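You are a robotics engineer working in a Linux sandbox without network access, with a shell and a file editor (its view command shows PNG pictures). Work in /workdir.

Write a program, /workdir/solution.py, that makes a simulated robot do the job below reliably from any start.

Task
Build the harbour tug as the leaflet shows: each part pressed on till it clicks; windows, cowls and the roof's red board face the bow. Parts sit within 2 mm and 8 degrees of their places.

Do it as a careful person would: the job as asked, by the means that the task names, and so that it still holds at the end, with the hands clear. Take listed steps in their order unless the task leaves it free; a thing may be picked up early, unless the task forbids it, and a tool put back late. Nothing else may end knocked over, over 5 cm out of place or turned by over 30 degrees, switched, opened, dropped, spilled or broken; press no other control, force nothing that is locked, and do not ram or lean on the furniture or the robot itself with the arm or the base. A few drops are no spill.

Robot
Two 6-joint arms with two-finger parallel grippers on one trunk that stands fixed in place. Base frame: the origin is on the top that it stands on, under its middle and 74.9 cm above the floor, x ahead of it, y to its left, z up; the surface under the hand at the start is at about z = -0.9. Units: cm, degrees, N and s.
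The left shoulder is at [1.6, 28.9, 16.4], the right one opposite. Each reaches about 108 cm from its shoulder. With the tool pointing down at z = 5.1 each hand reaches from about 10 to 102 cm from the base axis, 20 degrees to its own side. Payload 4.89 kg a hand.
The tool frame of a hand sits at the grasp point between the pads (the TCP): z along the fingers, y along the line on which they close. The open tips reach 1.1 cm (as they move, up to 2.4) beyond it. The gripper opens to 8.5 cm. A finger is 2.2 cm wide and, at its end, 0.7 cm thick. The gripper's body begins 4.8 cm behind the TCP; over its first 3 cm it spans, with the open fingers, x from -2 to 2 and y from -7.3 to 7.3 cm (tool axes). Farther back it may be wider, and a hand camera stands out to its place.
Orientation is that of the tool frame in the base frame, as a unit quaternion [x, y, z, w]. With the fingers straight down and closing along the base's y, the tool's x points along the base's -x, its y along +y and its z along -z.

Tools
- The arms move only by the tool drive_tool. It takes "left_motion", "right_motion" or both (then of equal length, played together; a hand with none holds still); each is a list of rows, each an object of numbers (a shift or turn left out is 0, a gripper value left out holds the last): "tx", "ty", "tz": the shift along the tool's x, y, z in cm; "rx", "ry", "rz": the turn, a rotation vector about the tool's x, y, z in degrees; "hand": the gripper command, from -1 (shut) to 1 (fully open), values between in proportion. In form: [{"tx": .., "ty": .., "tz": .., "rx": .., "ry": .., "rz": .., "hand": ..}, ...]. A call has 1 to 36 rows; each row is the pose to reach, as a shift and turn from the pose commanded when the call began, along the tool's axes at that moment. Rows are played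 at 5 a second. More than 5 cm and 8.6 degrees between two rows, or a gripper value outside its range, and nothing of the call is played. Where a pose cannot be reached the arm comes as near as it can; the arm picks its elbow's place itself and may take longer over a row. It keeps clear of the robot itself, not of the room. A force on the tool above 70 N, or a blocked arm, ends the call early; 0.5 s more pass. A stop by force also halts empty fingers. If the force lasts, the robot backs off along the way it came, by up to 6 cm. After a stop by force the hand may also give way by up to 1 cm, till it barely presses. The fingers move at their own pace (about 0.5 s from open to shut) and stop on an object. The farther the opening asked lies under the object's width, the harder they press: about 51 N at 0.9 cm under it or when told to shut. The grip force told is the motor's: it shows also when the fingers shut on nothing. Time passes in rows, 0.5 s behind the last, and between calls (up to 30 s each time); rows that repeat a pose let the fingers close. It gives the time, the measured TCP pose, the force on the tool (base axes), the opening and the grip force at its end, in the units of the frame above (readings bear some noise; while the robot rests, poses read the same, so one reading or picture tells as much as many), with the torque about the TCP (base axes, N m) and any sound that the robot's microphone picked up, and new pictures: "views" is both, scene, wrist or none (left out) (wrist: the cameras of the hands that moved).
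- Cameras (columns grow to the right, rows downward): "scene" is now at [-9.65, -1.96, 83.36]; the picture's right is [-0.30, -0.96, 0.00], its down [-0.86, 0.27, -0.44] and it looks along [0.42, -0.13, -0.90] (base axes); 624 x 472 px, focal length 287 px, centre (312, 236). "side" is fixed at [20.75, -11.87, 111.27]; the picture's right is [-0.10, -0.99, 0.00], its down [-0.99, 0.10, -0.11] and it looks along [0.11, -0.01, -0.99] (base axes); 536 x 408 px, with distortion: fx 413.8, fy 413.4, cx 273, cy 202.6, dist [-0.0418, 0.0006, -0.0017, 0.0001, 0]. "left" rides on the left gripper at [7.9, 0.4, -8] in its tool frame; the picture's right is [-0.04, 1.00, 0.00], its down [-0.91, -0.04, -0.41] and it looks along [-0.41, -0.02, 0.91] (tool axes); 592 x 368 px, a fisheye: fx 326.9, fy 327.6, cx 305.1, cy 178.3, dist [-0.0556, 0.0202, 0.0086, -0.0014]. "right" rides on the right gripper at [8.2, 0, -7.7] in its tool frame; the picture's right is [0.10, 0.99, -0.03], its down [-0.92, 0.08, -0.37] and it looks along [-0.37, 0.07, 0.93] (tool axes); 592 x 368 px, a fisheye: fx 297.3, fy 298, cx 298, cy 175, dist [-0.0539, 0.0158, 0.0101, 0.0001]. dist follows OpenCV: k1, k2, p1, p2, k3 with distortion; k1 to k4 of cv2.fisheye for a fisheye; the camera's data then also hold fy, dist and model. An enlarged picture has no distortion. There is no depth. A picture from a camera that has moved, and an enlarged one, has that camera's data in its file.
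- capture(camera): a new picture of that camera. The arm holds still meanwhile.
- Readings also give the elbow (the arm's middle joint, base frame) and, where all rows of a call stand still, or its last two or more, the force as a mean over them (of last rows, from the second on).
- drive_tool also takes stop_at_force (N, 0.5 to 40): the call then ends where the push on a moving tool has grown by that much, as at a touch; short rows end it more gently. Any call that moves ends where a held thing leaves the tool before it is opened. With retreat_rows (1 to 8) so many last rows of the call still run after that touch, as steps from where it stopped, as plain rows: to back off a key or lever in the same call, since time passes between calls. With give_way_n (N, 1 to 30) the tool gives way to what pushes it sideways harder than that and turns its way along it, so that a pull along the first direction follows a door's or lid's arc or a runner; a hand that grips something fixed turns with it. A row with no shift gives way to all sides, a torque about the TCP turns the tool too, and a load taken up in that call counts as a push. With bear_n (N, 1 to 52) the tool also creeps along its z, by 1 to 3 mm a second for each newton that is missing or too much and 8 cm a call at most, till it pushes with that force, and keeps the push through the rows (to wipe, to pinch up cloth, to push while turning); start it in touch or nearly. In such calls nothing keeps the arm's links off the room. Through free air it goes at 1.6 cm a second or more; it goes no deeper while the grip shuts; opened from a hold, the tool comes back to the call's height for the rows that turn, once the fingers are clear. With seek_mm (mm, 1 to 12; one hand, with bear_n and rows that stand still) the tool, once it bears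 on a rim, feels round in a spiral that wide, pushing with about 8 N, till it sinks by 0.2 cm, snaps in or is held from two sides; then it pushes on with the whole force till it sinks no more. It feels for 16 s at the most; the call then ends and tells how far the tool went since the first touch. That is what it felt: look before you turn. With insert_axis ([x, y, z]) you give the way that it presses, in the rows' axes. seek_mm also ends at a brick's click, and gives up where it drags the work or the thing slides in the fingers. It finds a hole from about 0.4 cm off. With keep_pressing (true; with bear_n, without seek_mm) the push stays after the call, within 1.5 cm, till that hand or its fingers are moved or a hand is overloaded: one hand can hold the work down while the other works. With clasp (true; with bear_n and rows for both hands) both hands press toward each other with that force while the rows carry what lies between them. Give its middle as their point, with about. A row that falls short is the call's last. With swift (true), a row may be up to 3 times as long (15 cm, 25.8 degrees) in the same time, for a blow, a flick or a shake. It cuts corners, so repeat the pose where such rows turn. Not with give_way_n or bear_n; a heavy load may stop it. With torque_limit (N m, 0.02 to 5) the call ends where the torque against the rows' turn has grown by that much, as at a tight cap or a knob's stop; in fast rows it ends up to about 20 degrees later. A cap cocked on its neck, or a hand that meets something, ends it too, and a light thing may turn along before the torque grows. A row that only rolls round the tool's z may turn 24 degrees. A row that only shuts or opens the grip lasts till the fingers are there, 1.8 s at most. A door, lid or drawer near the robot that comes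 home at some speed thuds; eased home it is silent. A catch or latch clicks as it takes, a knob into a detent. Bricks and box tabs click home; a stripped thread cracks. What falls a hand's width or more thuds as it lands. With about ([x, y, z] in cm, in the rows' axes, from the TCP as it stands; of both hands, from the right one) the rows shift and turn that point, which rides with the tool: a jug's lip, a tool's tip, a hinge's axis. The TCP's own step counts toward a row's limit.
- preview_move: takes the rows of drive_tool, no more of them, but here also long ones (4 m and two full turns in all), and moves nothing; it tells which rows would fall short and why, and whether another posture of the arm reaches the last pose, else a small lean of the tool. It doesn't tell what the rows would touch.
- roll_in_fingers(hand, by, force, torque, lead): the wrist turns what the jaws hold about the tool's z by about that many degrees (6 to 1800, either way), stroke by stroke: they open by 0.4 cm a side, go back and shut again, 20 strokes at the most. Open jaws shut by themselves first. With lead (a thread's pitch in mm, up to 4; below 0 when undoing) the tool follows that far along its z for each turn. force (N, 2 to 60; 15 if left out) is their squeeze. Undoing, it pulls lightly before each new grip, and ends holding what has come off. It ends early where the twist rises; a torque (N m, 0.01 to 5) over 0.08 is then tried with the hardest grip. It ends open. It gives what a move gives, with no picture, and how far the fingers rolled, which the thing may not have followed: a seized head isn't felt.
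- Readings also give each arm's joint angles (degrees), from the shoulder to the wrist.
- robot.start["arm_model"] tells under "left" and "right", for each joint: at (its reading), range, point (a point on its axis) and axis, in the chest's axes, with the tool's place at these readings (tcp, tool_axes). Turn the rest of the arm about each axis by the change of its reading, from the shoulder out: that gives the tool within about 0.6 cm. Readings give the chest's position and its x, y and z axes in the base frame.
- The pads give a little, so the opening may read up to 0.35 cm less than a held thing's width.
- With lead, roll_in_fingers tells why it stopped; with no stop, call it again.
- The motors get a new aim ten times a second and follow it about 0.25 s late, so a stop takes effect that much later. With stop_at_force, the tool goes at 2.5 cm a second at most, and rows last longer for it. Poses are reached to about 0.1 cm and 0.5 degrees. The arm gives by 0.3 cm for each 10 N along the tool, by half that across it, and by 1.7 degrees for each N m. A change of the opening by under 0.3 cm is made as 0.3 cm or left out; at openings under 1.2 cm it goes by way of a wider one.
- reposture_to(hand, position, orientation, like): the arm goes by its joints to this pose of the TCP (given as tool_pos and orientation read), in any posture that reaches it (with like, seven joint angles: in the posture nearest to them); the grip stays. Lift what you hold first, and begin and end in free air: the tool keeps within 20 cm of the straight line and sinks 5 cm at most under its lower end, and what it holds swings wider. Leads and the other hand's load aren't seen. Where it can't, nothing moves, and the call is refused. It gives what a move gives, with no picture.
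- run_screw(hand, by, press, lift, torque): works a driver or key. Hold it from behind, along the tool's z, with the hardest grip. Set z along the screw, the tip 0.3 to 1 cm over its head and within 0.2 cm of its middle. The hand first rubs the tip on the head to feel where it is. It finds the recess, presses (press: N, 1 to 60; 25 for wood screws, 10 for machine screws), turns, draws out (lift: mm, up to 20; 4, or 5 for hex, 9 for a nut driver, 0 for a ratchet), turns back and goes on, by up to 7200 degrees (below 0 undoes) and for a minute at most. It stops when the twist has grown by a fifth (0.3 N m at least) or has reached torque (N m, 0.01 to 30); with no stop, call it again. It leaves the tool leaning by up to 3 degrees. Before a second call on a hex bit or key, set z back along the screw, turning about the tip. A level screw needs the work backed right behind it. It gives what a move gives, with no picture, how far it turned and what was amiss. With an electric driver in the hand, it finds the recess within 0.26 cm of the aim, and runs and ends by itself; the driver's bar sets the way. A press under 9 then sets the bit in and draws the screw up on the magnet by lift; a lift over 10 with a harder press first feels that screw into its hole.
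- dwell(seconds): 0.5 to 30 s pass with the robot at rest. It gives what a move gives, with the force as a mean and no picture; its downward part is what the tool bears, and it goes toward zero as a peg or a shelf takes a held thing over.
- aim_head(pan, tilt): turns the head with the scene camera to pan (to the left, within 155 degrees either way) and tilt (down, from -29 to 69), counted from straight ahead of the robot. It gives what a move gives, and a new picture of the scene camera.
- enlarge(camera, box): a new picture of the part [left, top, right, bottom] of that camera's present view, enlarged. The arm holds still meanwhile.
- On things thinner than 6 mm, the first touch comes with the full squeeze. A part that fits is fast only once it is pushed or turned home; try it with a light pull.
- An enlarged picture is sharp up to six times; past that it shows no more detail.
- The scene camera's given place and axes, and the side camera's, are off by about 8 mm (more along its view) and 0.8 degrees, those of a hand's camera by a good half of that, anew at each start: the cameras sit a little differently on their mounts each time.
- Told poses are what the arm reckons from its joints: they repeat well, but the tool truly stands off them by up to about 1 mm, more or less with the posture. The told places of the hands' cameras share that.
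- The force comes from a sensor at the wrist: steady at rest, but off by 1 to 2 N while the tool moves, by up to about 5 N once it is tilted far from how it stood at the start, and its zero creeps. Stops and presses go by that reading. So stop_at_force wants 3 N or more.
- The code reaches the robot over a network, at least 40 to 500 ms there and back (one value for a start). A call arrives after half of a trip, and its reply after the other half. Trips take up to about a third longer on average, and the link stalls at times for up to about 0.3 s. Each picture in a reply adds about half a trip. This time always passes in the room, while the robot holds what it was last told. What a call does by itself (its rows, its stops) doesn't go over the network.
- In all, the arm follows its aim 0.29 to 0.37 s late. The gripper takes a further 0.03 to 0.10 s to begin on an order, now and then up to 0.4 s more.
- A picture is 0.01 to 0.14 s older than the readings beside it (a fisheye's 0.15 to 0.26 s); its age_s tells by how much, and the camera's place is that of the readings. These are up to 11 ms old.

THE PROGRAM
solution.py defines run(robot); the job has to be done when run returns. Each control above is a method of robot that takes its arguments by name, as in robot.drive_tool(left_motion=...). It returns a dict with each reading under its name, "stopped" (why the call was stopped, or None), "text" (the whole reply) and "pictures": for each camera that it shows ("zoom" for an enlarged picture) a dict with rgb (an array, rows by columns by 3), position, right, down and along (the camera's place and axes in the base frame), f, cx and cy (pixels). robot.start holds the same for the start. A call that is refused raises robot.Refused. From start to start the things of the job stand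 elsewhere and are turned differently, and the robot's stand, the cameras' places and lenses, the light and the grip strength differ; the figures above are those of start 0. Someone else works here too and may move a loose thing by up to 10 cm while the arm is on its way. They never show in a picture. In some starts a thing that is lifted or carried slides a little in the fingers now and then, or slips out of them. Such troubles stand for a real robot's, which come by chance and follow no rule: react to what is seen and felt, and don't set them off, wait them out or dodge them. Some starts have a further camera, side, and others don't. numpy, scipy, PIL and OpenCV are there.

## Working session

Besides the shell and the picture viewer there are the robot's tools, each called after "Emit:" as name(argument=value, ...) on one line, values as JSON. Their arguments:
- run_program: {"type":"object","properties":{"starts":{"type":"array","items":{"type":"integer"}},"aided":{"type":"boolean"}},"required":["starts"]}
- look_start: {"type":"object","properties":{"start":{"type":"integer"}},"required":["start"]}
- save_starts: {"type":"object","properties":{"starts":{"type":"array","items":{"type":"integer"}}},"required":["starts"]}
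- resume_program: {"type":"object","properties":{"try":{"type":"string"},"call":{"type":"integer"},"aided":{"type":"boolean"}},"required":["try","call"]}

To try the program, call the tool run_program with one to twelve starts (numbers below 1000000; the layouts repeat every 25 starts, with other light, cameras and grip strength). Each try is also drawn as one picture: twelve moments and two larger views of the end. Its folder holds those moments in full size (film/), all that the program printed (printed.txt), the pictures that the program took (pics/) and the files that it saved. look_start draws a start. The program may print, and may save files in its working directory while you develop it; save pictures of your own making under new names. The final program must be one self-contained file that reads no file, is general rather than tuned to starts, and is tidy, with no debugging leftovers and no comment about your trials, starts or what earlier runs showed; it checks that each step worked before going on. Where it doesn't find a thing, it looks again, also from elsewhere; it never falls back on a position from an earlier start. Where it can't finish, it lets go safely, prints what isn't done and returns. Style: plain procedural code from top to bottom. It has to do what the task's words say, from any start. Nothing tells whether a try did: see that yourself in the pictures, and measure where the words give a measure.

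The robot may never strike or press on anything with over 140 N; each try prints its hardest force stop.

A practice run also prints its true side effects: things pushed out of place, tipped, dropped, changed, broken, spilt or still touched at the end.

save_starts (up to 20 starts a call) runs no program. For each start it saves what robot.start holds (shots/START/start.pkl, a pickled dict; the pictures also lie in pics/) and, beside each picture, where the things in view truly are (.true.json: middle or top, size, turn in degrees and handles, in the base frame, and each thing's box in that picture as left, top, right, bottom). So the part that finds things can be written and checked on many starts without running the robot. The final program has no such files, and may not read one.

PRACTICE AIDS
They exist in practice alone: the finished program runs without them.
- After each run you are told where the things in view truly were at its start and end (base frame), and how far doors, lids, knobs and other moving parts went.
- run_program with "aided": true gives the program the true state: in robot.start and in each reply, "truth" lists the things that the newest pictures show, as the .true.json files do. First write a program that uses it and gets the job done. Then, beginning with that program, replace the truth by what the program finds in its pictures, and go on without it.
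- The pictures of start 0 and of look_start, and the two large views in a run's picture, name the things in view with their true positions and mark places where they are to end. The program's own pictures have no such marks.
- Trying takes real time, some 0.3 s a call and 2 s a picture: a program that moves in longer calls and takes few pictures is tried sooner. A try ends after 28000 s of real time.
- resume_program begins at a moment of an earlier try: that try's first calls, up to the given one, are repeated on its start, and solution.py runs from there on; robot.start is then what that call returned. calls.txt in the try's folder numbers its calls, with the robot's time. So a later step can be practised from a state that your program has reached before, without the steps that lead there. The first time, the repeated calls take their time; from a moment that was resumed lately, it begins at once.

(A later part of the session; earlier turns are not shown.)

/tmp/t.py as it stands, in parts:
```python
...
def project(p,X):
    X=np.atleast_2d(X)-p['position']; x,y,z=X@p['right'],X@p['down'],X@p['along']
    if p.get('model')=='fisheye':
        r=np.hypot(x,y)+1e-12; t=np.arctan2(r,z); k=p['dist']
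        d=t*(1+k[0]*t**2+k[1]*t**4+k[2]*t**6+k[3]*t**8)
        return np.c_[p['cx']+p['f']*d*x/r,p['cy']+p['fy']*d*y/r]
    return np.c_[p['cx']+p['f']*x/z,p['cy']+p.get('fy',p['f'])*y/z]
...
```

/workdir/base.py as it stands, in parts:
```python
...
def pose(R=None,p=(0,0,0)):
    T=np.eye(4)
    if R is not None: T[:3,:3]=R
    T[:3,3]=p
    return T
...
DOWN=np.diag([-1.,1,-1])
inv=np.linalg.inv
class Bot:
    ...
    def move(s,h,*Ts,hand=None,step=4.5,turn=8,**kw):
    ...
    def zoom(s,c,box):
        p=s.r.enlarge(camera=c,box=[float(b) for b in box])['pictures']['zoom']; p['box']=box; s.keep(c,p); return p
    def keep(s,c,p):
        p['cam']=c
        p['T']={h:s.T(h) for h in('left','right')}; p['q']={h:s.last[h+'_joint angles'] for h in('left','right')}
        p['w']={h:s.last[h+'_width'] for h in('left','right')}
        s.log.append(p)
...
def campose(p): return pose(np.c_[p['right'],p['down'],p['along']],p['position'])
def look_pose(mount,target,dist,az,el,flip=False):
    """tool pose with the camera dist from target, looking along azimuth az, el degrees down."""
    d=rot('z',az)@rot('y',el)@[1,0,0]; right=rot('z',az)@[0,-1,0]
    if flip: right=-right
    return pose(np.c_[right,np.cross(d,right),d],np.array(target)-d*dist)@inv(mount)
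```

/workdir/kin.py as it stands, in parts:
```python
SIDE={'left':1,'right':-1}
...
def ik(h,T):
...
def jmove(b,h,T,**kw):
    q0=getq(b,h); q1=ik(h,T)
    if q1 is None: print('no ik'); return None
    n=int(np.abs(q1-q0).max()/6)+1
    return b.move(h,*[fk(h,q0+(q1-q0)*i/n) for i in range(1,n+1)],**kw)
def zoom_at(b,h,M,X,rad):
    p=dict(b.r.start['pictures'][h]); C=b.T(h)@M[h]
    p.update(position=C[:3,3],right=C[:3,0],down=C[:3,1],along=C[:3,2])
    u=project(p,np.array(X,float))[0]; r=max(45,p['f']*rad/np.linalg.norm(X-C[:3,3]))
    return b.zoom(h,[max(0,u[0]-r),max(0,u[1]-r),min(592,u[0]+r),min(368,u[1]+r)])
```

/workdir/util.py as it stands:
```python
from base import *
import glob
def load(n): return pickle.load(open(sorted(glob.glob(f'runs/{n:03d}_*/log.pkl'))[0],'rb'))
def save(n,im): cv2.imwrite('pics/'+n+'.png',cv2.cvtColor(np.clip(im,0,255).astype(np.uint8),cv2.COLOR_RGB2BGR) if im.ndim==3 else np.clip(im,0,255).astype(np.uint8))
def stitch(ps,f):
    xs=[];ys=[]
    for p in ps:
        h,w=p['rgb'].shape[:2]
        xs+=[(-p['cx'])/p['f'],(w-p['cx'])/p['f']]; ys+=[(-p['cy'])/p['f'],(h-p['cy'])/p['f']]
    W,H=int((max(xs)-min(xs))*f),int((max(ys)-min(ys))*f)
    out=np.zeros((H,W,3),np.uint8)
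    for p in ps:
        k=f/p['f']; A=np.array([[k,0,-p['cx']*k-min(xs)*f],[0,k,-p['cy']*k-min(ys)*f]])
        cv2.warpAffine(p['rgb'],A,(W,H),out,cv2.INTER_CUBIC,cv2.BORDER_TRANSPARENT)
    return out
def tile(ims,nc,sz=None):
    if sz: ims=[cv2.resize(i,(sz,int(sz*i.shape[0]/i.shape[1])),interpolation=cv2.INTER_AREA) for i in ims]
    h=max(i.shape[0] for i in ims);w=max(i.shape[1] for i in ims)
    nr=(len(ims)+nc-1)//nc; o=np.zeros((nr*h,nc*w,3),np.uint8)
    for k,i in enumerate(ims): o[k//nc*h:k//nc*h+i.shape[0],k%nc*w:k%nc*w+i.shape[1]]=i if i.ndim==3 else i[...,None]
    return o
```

```bash
cd /workdir && python3 -c "
from util import *
ims=[]
for s in (2,21,23,10,12,3,17,5,9):
    st=pickle.load(open(f'shots/{s}/start.pkl','rb'))
    im=st['pictures']['side']['rgb'].copy()
    cv2.putText(im,str(s),(5,40),0,1.4,(255,255,0),3)
    ims.append(im)
save('a',tile(ims,3))
"
```

```text
(no output)
```

View /workdir/pics/a.png

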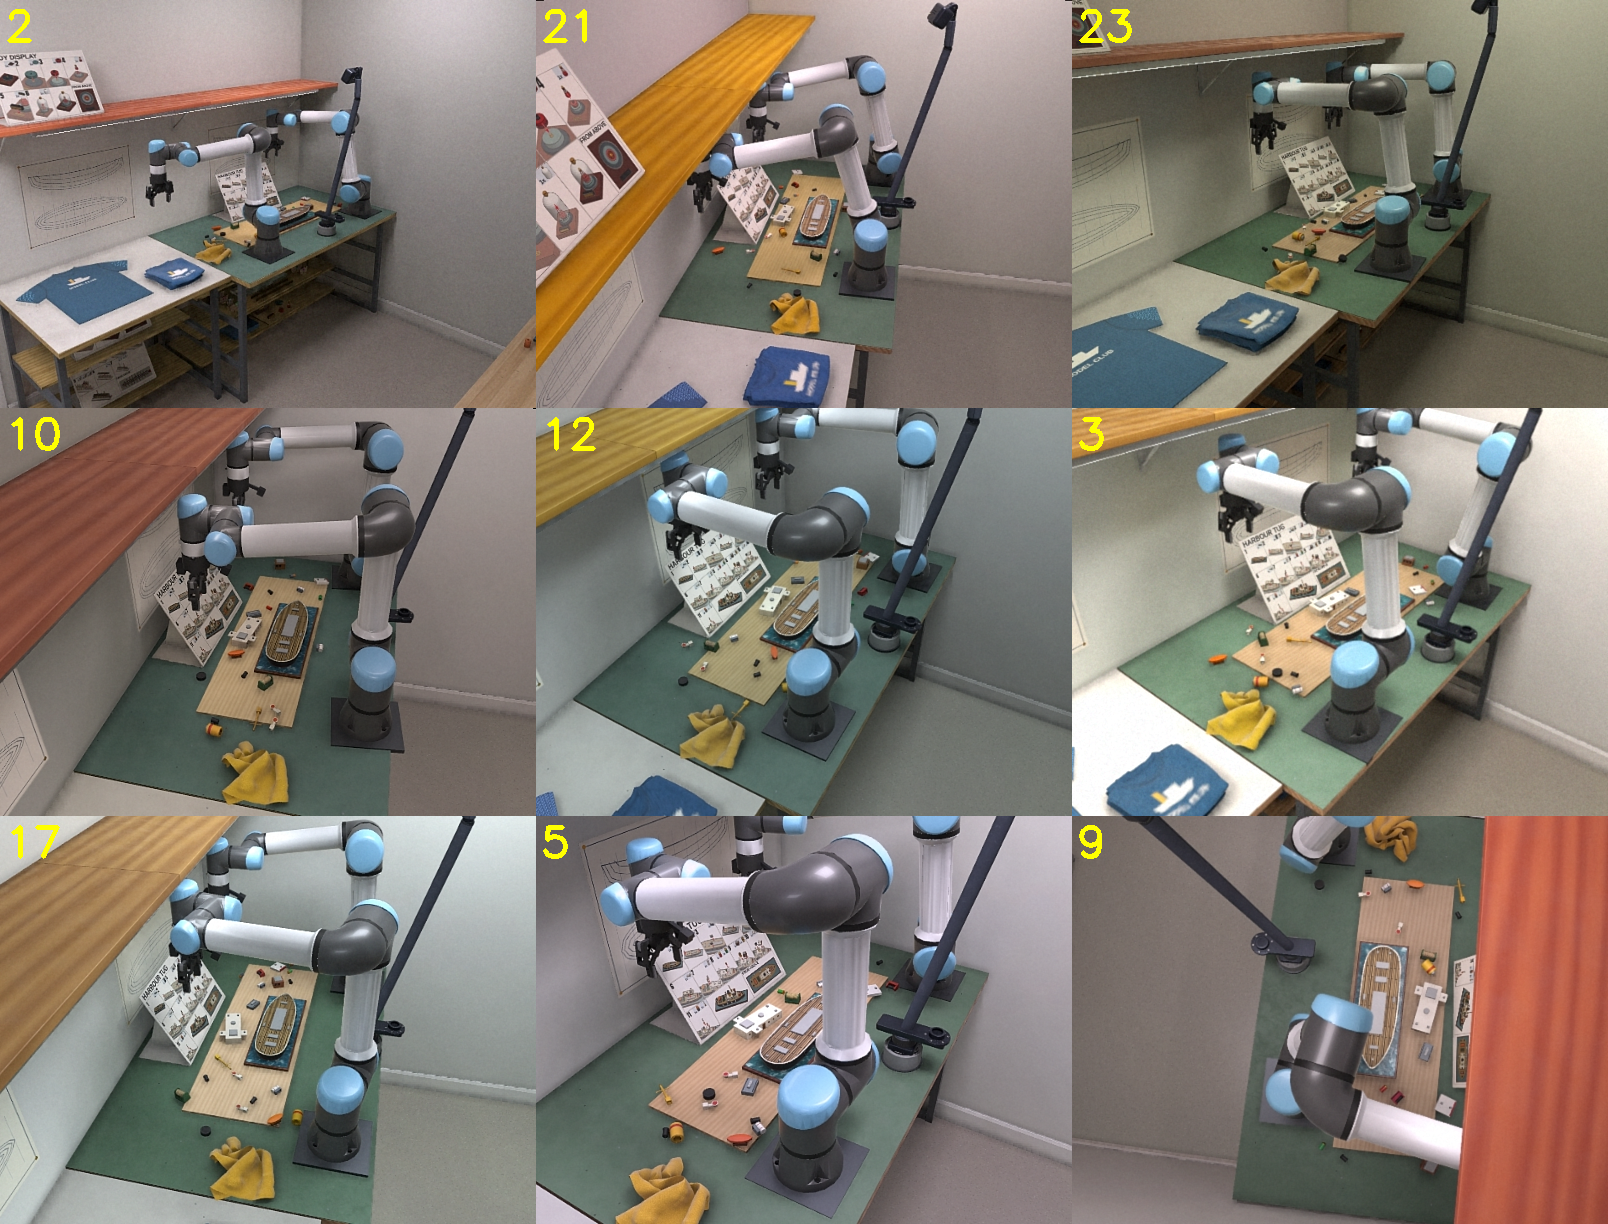

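```bash
cd /workdir && cat >> util.py <<'E'
def loads(n,s): return pickle.load(open(f'runs/{n:03d}_start{s}/log.pkl','rb'))
def proj2(p,X):
    if p.get('model')=='radial':
        X=X-p['position']; x,y,z=X@p['right'],X@p['down'],X@p['along']; x=x/z;y=y/z
        r2=x*x+y*y;k=p['dist'];d=1+k[0]*r2+k[1]*r2*r2
        return np.c_[p['cx']+p['f']*x*d,p['cy']+p['fy']*y*d]
    return project(p,X)
def plane_img(p,o,ax,ay,w,h,res):
    gx,gy=np.meshgrid(np.arange(int(w*res))/res,np.arange(int(h*res))/res)
    X=np.array(o)+gx.reshape(-1,1)*np.array(ax)+gy.reshape(-1,1)*np.array(ay)
    uv=proj2(p,X); uv[(X-p['position'])@p['along']<0]=-1
    uv=uv.reshape(*gx.shape,2).astype(np.float32)
    return cv2.remap(p['rgb'],uv[...,0],uv[...,1],cv2.INTER_LINEAR)
E
python3 -c "
from util import *
L=loads(6,5); ims=[p['rgb'][::-1,::-1] for p in L]
L=loads(6,9); im2=[p['rgb'][::-1,::-1] for p in L]
save('a',tile([ims[i] for i in (0,3,8,4,1,2,7)]+[im2[6]],4,480))
"
```

```text
(no output)
```

View /workdir/pics/a.png

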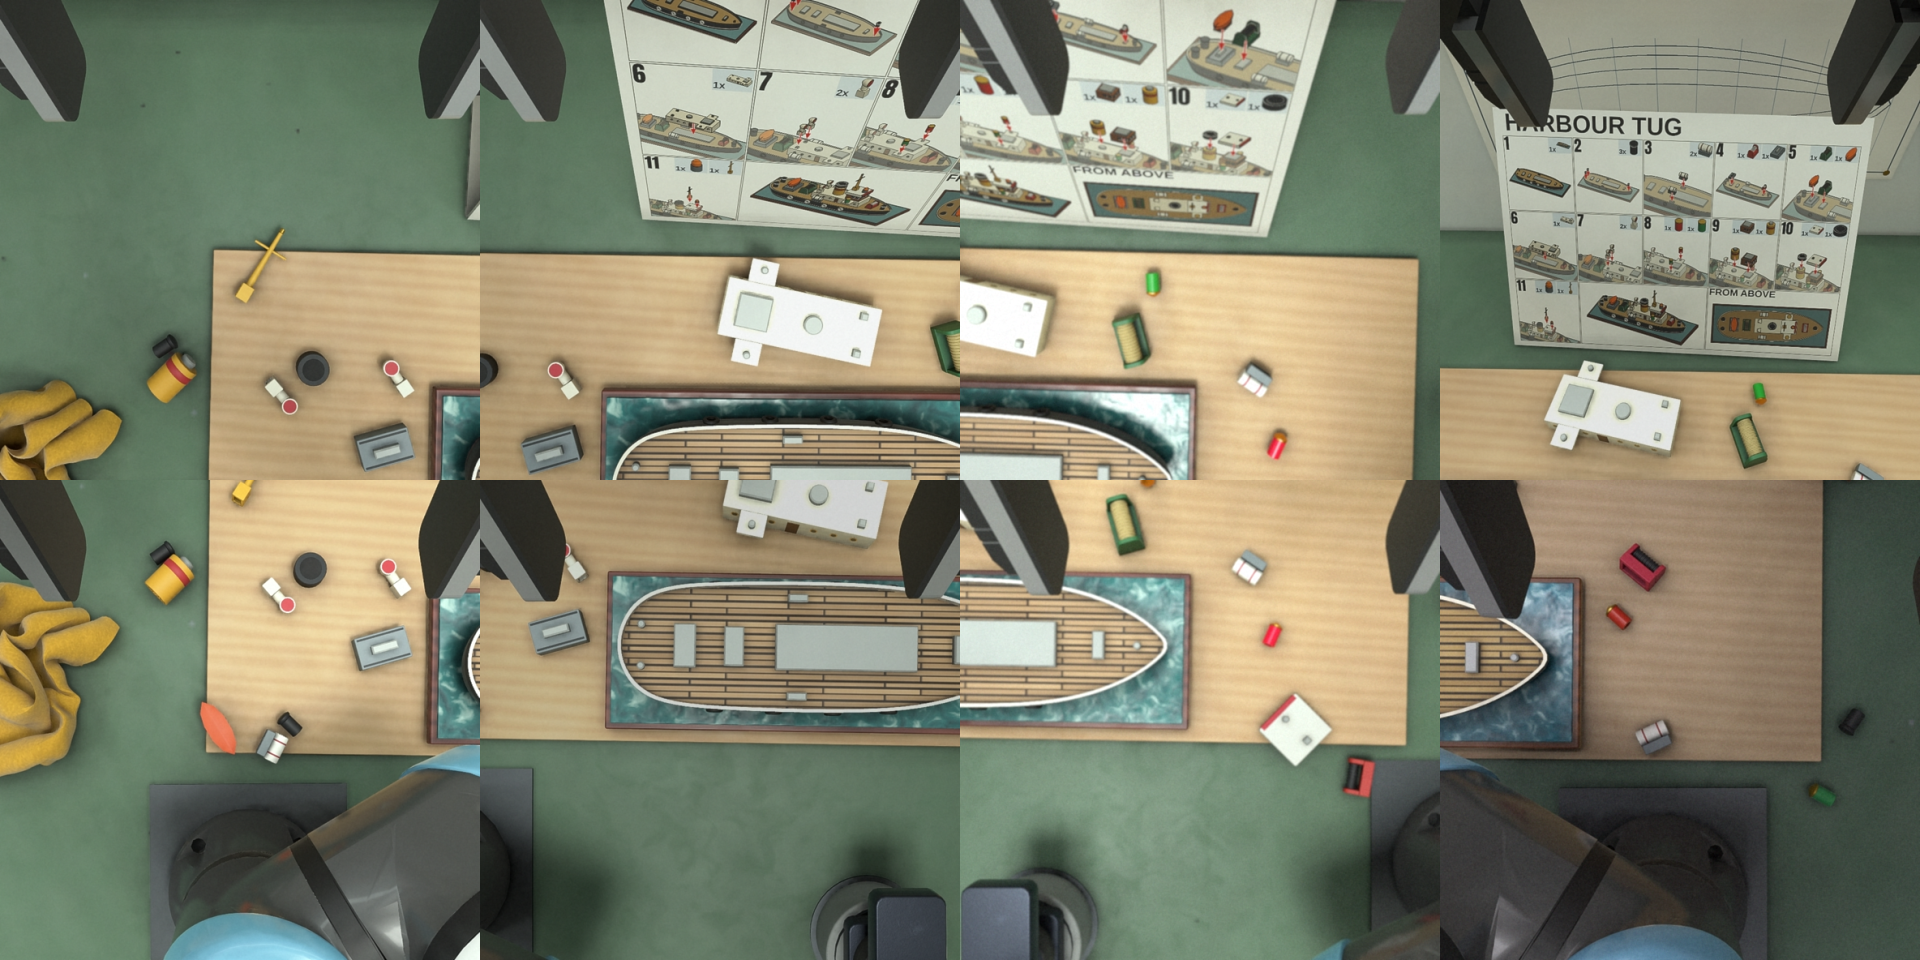

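```bash
cd /workdir && cat > ex.py <<'E'
def safe(h,T):
    q=ik(h,T)
    if q is None or q[2]>140 or abs(q[4]-90)>65: return False
    for v,r in (((0,0,0),5),((0,0,-8),8),((9,0,-9),5),((0,0,-24),9)):
        X=T[:3,:3]@v+T[:3,3]
        if X[2]<r+5: return False
        if -34-r<X[1]<14+r and X[2]<26+r and X[0]+r*1.2>53+0.55*X[2]: return False
        if X[0]+r>70 or (X[2]+r>62 and X[0]+r>52): return False
    return True
def run(robot):
    b=Bot(robot)
    M={h:inv(b.T(h))@campose(robot.start['pictures'][h]) for h in('left','right')}
    PARK={h:pose(DOWN,[38,58*SIDE[h],30]) for h in SIDE}
    MID={h:pose(DOWN,[38,15*SIDE[h],30]) for h in SIDE}
    for h in SIDE:
        T=b.T(h); T[0,3]=42; b.move(h,T)
        jmove(b,h,PARK[h])
    for pan,tilt in ((0,10),(40,10),(-40,10),(0,50)):
        r=robot.aim_head(pan=pan,tilt=tilt); b.keep('scene',r['pictures']['scene']); b.log[-1]['tag']='room'
    TG={'left':dict(hull=([32,-11,5],19),stern=([32,1,5],8),mid=([32,-11,5],8),bow=([32,-22,5],8),deckhouse=([45.8,-10,1.6],9),winch=([44,1.2,1.5],3.5),lifeboat=([16,23.3,.2],3.5),mast=([55.9,19.3,-.4],5),stack=([43.8,30.2,1.4],3.5),crown=([31.6,28.2,.6],3),bollard=([27.5,20.8,.7],3),raft=([33.8,19.6,.7],3),cowl=([32,13.5,.7],3),hatch=([44.8,-21.5,.9],3.5)),
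        'right':dict(hull=([32,-11,5],19),windlass=([41.8,-44.5,.9],3),roof=([48.1,-38.4,.8],4),beacon=([30.5,-48.5,.7],3),light=([48.6,-46.9,.7],3),wheelhouse=([18.6,-52.6,.7],4))}
    for h in SIDE:
        jmove(b,h,MID[h])
        for name,(X,rad) in TG[h].items():
            for az,el in ((0,90),(90,80),(0,50),(50,50),(100,50),(150,55),(-150,55),(-100,50),(-50,50)):
                for d in ((34,40) if rad>10 else (26,32,40)):
                    T=look_pose(M[h],X,d,az,el,True)
                    if safe(h,T): break
                else: continue
                U=b.T(h); U[2,3]=max(U[2,3],28); U[0,3]=min(U[0,3],42)
                V=T.copy(); V[2,3]=max(V[2,3],28); V[0,3]=min(V[0,3],42)
                if ik(h,U) is not None: jmove(b,h,U)
                if ik(h,V) is not None: jmove(b,h,V)
                jmove(b,h,T); b.last=robot.dwell(seconds=.5)
                zoom_at(b,h,M,X,rad)['tag']=(name,az,el)
        jmove(b,h,PARK[h])
    # gripper pictures
    jmove(b,'right',pose(DOWN,[36,-12,22]))
    for w in (1,0,-.6,-1):
        b.last=robot.drive_tool(right_motion=[{'hand':w}]*4)
        for az,el in ((-90,20),(-20,25)):
            jmove(b,'left',look_pose(M['left'],[36,-12,27],36,az,el,True)) if (w==1 or False) else None
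            if w==1 or az==-20:
                b.last=robot.dwell(seconds=.5)
                zoom_at(b,'left',M,[36,-12,29],13)['tag']=('grip',w,az)
                zoom_at(b,'left',M,[36,-12,23],7)['tag']=('tips',w,az)
        b.zoom('right',[130,170,470,368])['tag']=('own',w)
    b.save()
E
sed -i 's/^        print(h,.err.*$/        if np.abs(E[:3,3]).max()>.5: print(h,"err",E[:3,3].round(2),s.last[h+"_joint angles"])/' base.py
cat base.py kin.py ex.py > solution.py
```

```text
(no output)
```

Emit:
run_program(starts=[0])

```text
start 0: the program ran to its end; ended at 1668 s after 838 calls; force stops 0; side effects: none; picture: runs/007_start0/film.png
truly, at the start (base frame, cm): deckhouse middle [45.8, -10.0, 1.6], turned 90.0 degrees; towing winch middle [44.0, 1.2, 1.5], turned -19.0 degrees; engine hatch middle [44.8, -21.5, 0.9], turned -90.0 degrees; lifeboat middle [16.0, 23.3, 0.2], turned -96.0 degrees; anchor windlass middle [41.8, -44.5, 0.9], turned 127.0 degrees; wheelhouse middle [18.6, -52.6, 0.7], turned 163.0 degrees; wheelhouse roof middle [48.1, -38.4, 0.8], turned 2.0 degrees; signal mast middle [55.9, 19.3, -0.4], turned 80.0 degrees; roof beacon middle [30.5, -48.5, 0.7], turned -158.0 degrees; smokestack middle [43.8, 30.2, 1.4], turned -85.0 degrees; smokestack crown middle [31.6, 28.2, 0.6], turned 159.0 degrees; bollard middle [20.8, 32.7, -0.2], turned -64.0 degrees; bollard middle [27.5, 20.8, 0.7], turned -72.0 degrees; bollard middle [49.8, -33.4, 0.7], turned -179.0 degrees; life raft middle [33.8, 19.6, 0.7], turned 85.0 degrees; life raft middle [25.1, -48.7, 0.7], turned 45.0 degrees
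truly, at the end (base frame, cm): deckhouse middle [45.8, -10.0, 1.6], turned 90.0 degrees; towing winch middle [44.0, 1.2, 1.5], turned -19.0 degrees; engine hatch middle [44.8, -21.5, 0.9], turned -90.0 degrees; lifeboat middle [16.0, 23.3, 0.2], turned -96.0 degrees; anchor windlass middle [41.8, -44.5, 0.9], turned 127.0 degrees; wheelhouse middle [18.6, -52.6, 0.7], turned 163.0 degrees; wheelhouse roof middle [48.1, -38.4, 0.8], turned 2.0 degrees; signal mast middle [55.9, 19.3, -0.4], turned 80.0 degrees; roof beacon middle [30.5, -48.5, 0.7], turned -158.0 degrees; smokestack middle [43.8, 30.2, 1.4], turned -85.0 degrees; smokestack crown middle [31.6, 28.2, 0.6], turned 159.0 degrees; bollard middle [20.8, 32.7, -0.2], turned -64.0 degrees; bollard middle [27.5, 20.8, 0.7], turned -72.0 degrees; bollard middle [49.8, -33.4, 0.7], turned -179.0 degrees; life raft middle [33.8, 19.6, 0.7], turned 85.0 degrees; life raft middle [25.1, -48.7, 0.7], turned 45.0 degrees
left err [-1.98 -0.31  0.79] [64.1, 5.3, 0.0, 97.2, 109.5, 100.5, 83.4]
left err [-2.65 -0.33 -1.6 ] [64.1, 5.3, 0.0, 97.2, 109.5, 100.4, 83.4]
left err [-5.54  7.45  1.48] [64.1, 5.3, 0.0, 97.0, 109.2, 100.4, 83.4]
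left err [-6.22  7.42 -0.9 ] [64.1, 5.3, 0.0, 97.0, 109.2, 100.4, 83.4]
left err [-13.47   9.65   3.71] [64.1, 5.3, 0.0, 97.0, 109.2, 100.4, 83.4]
left err [-14.15   9.62   1.33] [64.1, 5.3, 0.0, 97.0, 109.2, 100.4, 83.4]
left err [-2.12  4.5   0.46] [62.8, 8.6, 0.0, 93.1, 107.3, 104.3, 71.3]
left err [-4.49  4.4  -7.82] [62.8, 8.6, 0.0, 93.2, 107.3, 104.3, 71.2]
left err [-1.76  0.28  0.87] [63.5, 20.3, 0.0, 78.7, 106.4, 98.6, 89.2]
left err [-4.12  0.17 -7.41] [63.6, 20.4, 0.0, 78.6, 106.2, 98.7, 89.2]
left err [-3.83  4.08  1.3 ] [63.6, 20.4, 0.0, 78.5, 106.1, 98.7, 89.2]
left err [-6.19  3.98 -6.98] [63.6, 20.4, 0.0, 78.5, 106.1, 98.7, 89.2]
left err [ 0.31  0.   -1.27] [-3.4, -63.3, 0.0, 136.2, 71.9, 76.1, 88.9]
left err [-0.19  3.04 -1.39] [-54.9, -53.6, 0.0, 124.8, 62.2, 77.2, -123.9]
left err [-2.49  2.94 -9.48] [-54.9, -53.6, 0.0, 124.8, 62.2, 77.2, -124.0]
left err [-1.57  2.11 -1.15] [-38.7, -57.1, 0.0, 126.2, 65.2, 74.5, -101.2]
left err [-2.18  2.11 -3.26] [-38.5, -57.0, 0.0, 126.2, 65.3, 74.6, -101.2]
STOP stopped in row 11 (left hand): the arm was blocked; the commanded pose is now the measured one
left err [  9.67  35.01 -12.73] [15.8, -10.9, 0.0, 85.8, 70.0, 75.1, -7.9]
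STOP stopped in row 2 (left hand): the arm was blocked (hand on something outside); the commanded pose is now the measured one
left err [ 20.54  35.29 -20.68] [16.0, -10.7, 0.0, 85.5, 69.8, 75.0, -7.6]
STOP stopped in row 2 (left hand): the arm was blocked; the commanded pose is now the measured one
left err [-28.02   3.72 -23.81] [16.3, -10.5, 0.0, 85.4, 70.3, 74.9, -5.9]
STOP stopped in row 3 (left hand): the arm was blocked (hand on something outside); the commanded pose is now the measured one
left err [-25.51   7.2  -33.47] [16.8, -11.4, 0.0, 87.9, 72.5, 74.8, -3.4]
```

```bash
cd /workdir && python3 -c "
from util import *
L=load(7)
print([(i,p['tag']) for i,p in enumerate(L) if p['tag'][0] in('grip','tips','own')],len(L))
save('a',tile([p['rgb'] for p in L[:4]],2))
G=[p['rgb'][::-1,::-1] for p in L if p['tag'][0] in('grip','tips')]
save('b',tile([G[i] for i in (0,1,2,3,8,9)],3))
"
```

```text
[(161, ('grip', 1, -90)), (162, ('tips', 1, -90)), (163, ('grip', 1, -20)), (164, ('tips', 1, -20)), (165, ('own', 1)), (166, ('grip', 0, -20)), (167, ('tips', 0, -20)), (168, ('own', 0)), (169, ('grip', -0.6, -20)), (170, ('tips', -0.6, -20)), (171, ('own', -0.6)), (172, ('grip', -1, -20)), (173, ('tips', -1, -20)), (174, ('own', -1))] 175
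```

View /workdir/pics/a.png

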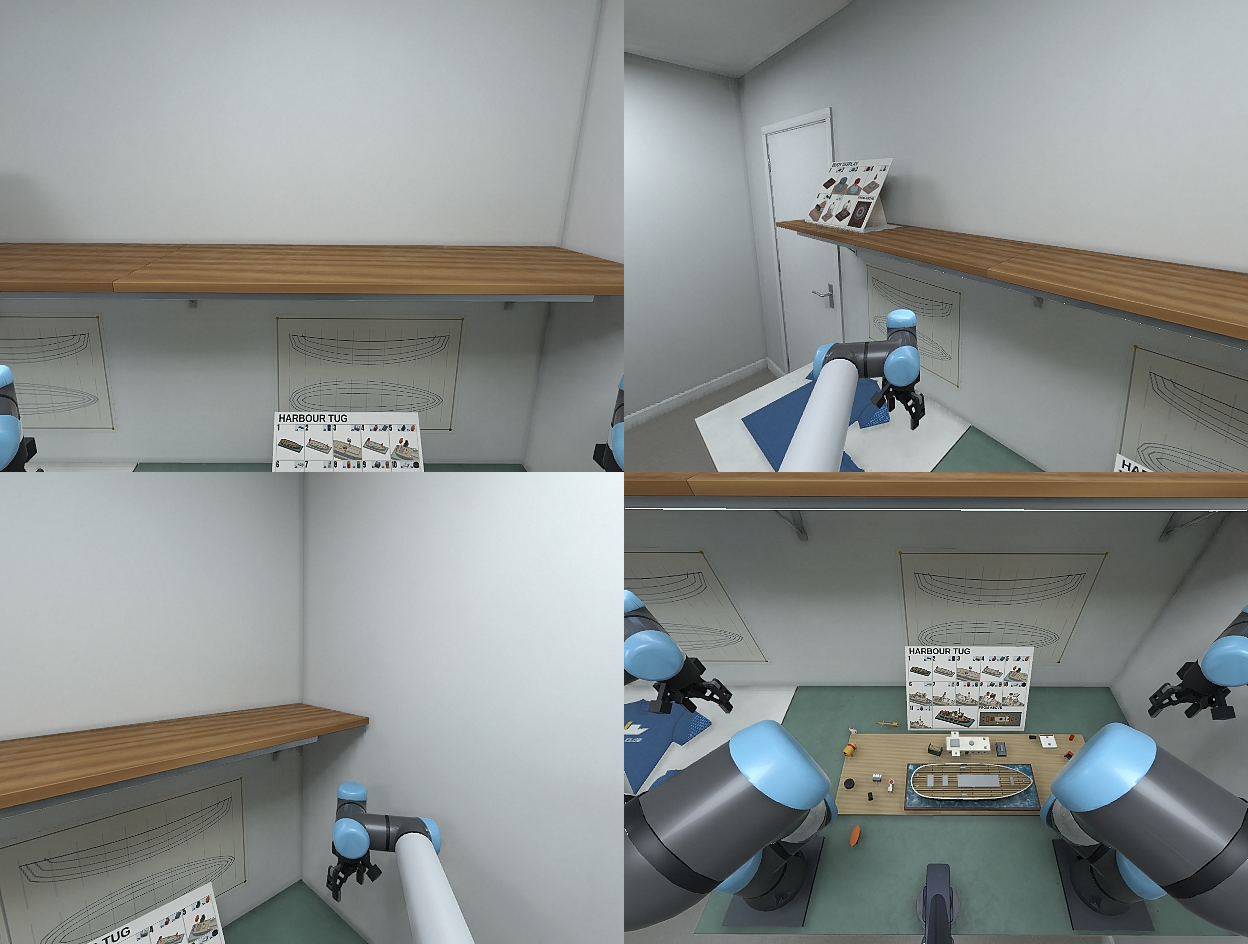

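View /workdir/pics/b.png

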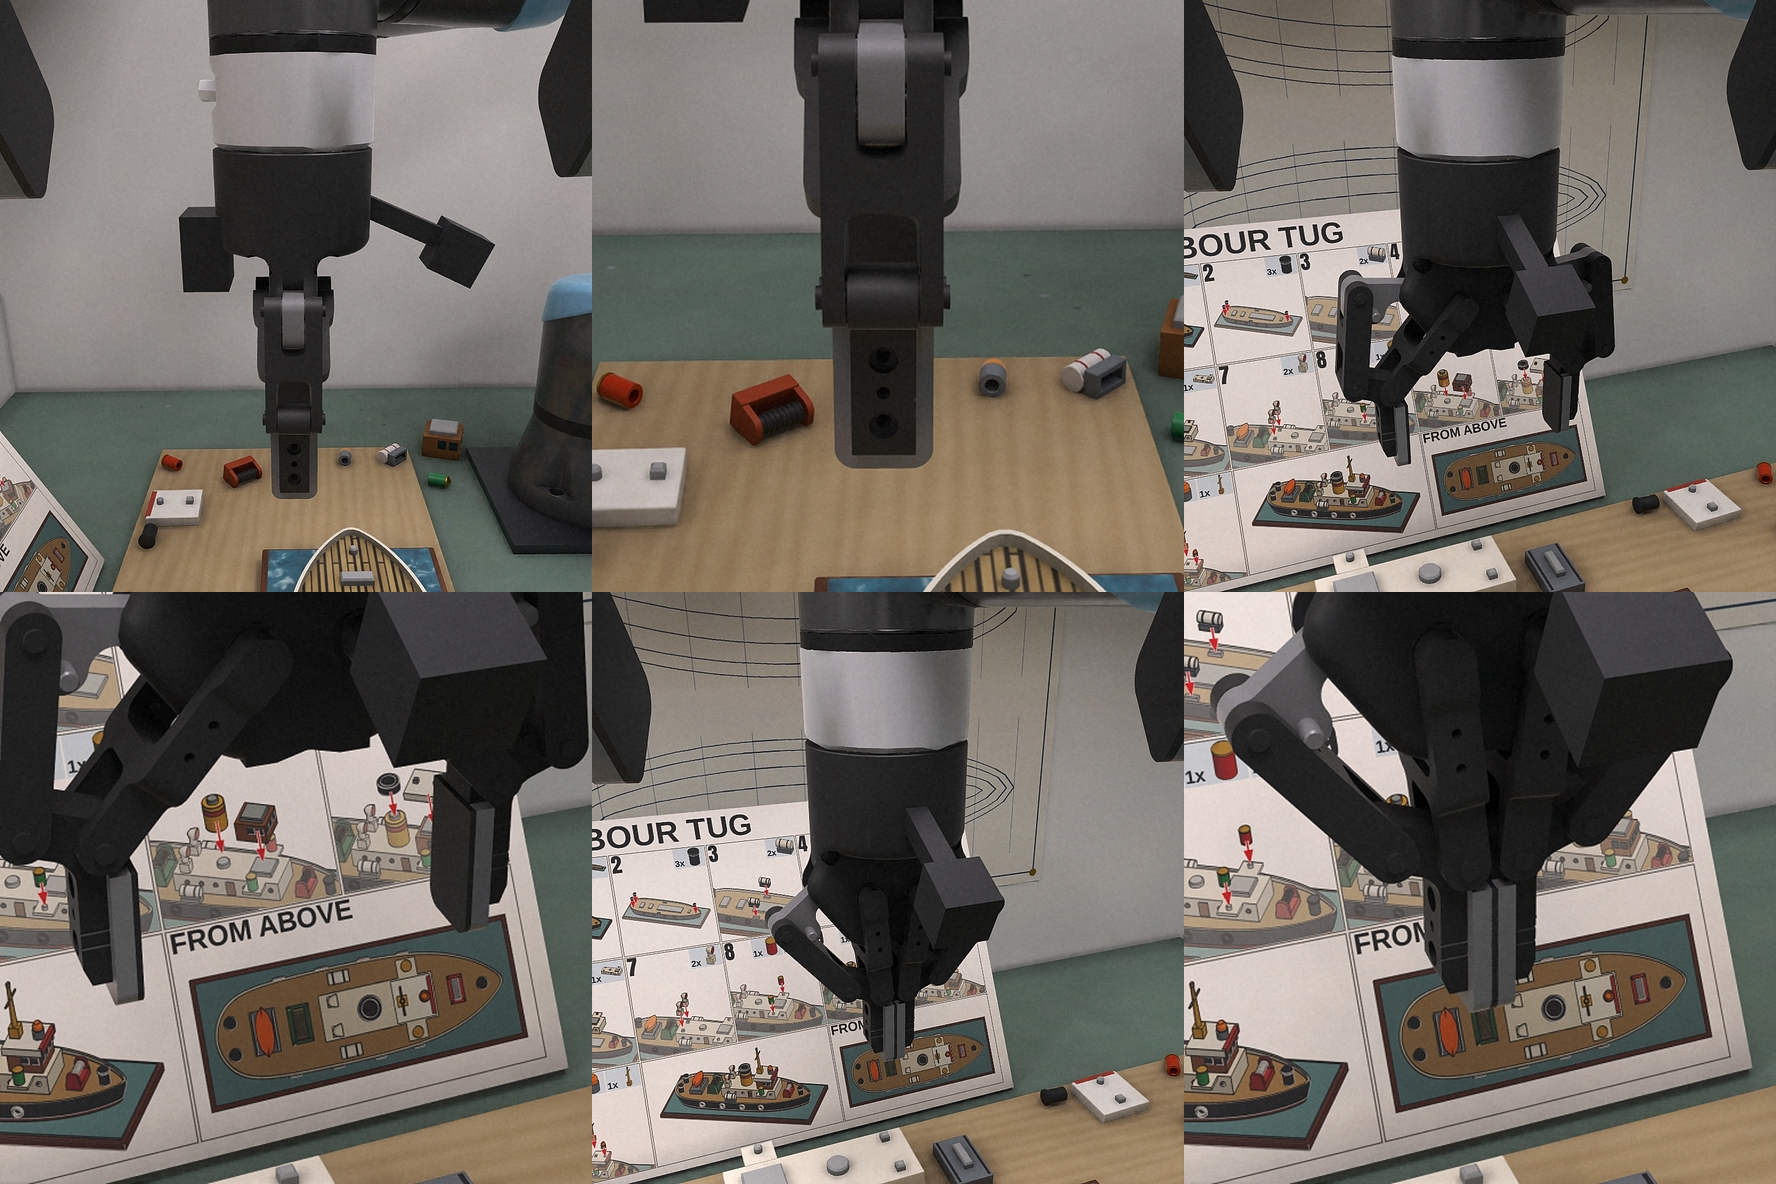

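```bash
cd /workdir && cat >> util.py <<'E'
def ray(p,u,v):
    d=p['right']*(u-p['cx'])/p['f']+p['down']*(v-p['cy'])/p['f']+p['along']; return d/np.linalg.norm(d)
def hit(p,u,v,ax,val):
    d=ray(p,u,v); return (p['position']+d*(val-p['position'][ax])/d[ax]).round(2)
def grid(im,o,res,step,sx=1,sy=1,lab=1):
    im=im.copy(); ov=im.copy(); h,w=im.shape[:2]
    for k in range(-400,400):
        u=int(round((k*step-o[0])*res*sx)); v=int(round((k*step-o[1])*res*sy))
        if 0<=u<w:
            cv2.line(ov,(u,0),(u,h),(0,255,255),1)
            if k%lab==0: cv2.putText(im,'%g'%round(k*step,2),(u+1,10),0,.35,(255,255,0),1);cv2.putText(ov,'%g'%round(k*step,2),(u+1,10),0,.35,(255,255,0),1)
        if 0<=v<h:
            cv2.line(ov,(0,v),(w,v),(0,255,255),1)
            if k%lab==0: cv2.putText(im,'%g'%round(k*step,2),(1,v-1),0,.35,(255,255,0),1);cv2.putText(ov,'%g'%round(k*step,2),(1,v-1),0,.35,(255,255,0),1)
    return cv2.addWeighted(im,.7,ov,.3,0)
E
python3 -c "
from util import *
L=load(7)
print('wall',hit(L[3],900-624,686-472,2,-.9),'corner',hit(L[3],1112-624,687-472,2,-.9),hit(L[2],301,881-472,2,-.9),'table left',hit(L[3],797-624,686-472,2,-.9),hit(L[3],695-624,933-472,2,-.9))
W=81.5
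print('shelf top back',hit(L[0],300,245,0,W),hit(L[0],560,247,0,W),hit(L[2],303,703-472,0,W))
z=hit(L[0],300,245,0,W)[2]
print('front',hit(L[0],300,289,2,z),hit(L[2],368,717-472,2,z))
x=hit(L[0],300,289,2,z)[0]
print('under',hit(L[0],300,294,0,x),'bar',hit(L[0],300,301,0,x+3))
print('brackets',hit(L[0],193,307,0,W),hit(L[0],509,309,0,W))
print('board',[hit(L[3],u-624,v-472,2,0) for u,v in((850,733),(1075,734),(830,813))])
print('leaflet',[hit(L[3],u-624,v-472,2,-.9) for u,v in((908,730),(1025,730))])
for y in (10,): print(hit(L[3],906-624,646-472,1,10.3),hit(L[3],1034-624,647-472,1,-32),hit(L[0],418,413,1,-32))
p=L[161]; c=p['T']['right'][:3,3]; print(c)
a=grid(plane_img(p,c+[8,0,24],[-1,0,0],[0,0,-1],20,28,28),(-8,-24),28,1)
p=L[162]; b=grid(plane_img(p,c+[4,5,9],[-1,0,0],[0,0,-1],8,12,65),(-4,-9),65,.5,lab=2)
g=lambda im:(255*(im/255.)**.55).astype(np.uint8)
ims=[g(a),g(b)]
for k in (167,170):
    p=L[k]; print(p['w']); ims.append(grid(g(plane_img(p,c+[-1.1,8,9],[0,-1,0],[0,0,-1],8.5,12,65)),(8,-9),65,.5,sx=-1,lab=2))
save('a',tile(ims,4))
"
```

```text
wall [76.45 15.17 -0.9 ] corner [ 75.99 -73.26  -0.9 ] [ 76.45 -71.56  -0.9 ] table left [76.4  58.24 -0.9 ] [-4.93 56.95 -0.9 ]
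shelf top back [81.5   3.61 73.77] [ 81.5  -77.2   73.11] [ 81.5  -77.14  73.91]
front [43.16  2.08 73.77] [ 47.51 -76.01  73.77]
under [43.16  2.09 72.83] bar [46.16  2.22 70.24]
brackets [81.5  38.26 53.36] [ 81.5  -63.79  52.62]
board [array([51.91, 31.12,  0.  ]), array([ 51.58, -49.95,   0.  ]), array([23.08, 31.47,  0.  ])]
leaflet [array([53.91, 10.38, -0.9 ]), array([ 53.97, -32.64,  -0.9 ])]
[71.1  10.3  23.98] [ 68.1  -32.    25.95] [ 70.08 -32.    24.51]
[ 36.05 -11.99  22.02]
{'left': 8.53, 'right': 4.25}
{'left': 8.53, 'right': 1.75}
```

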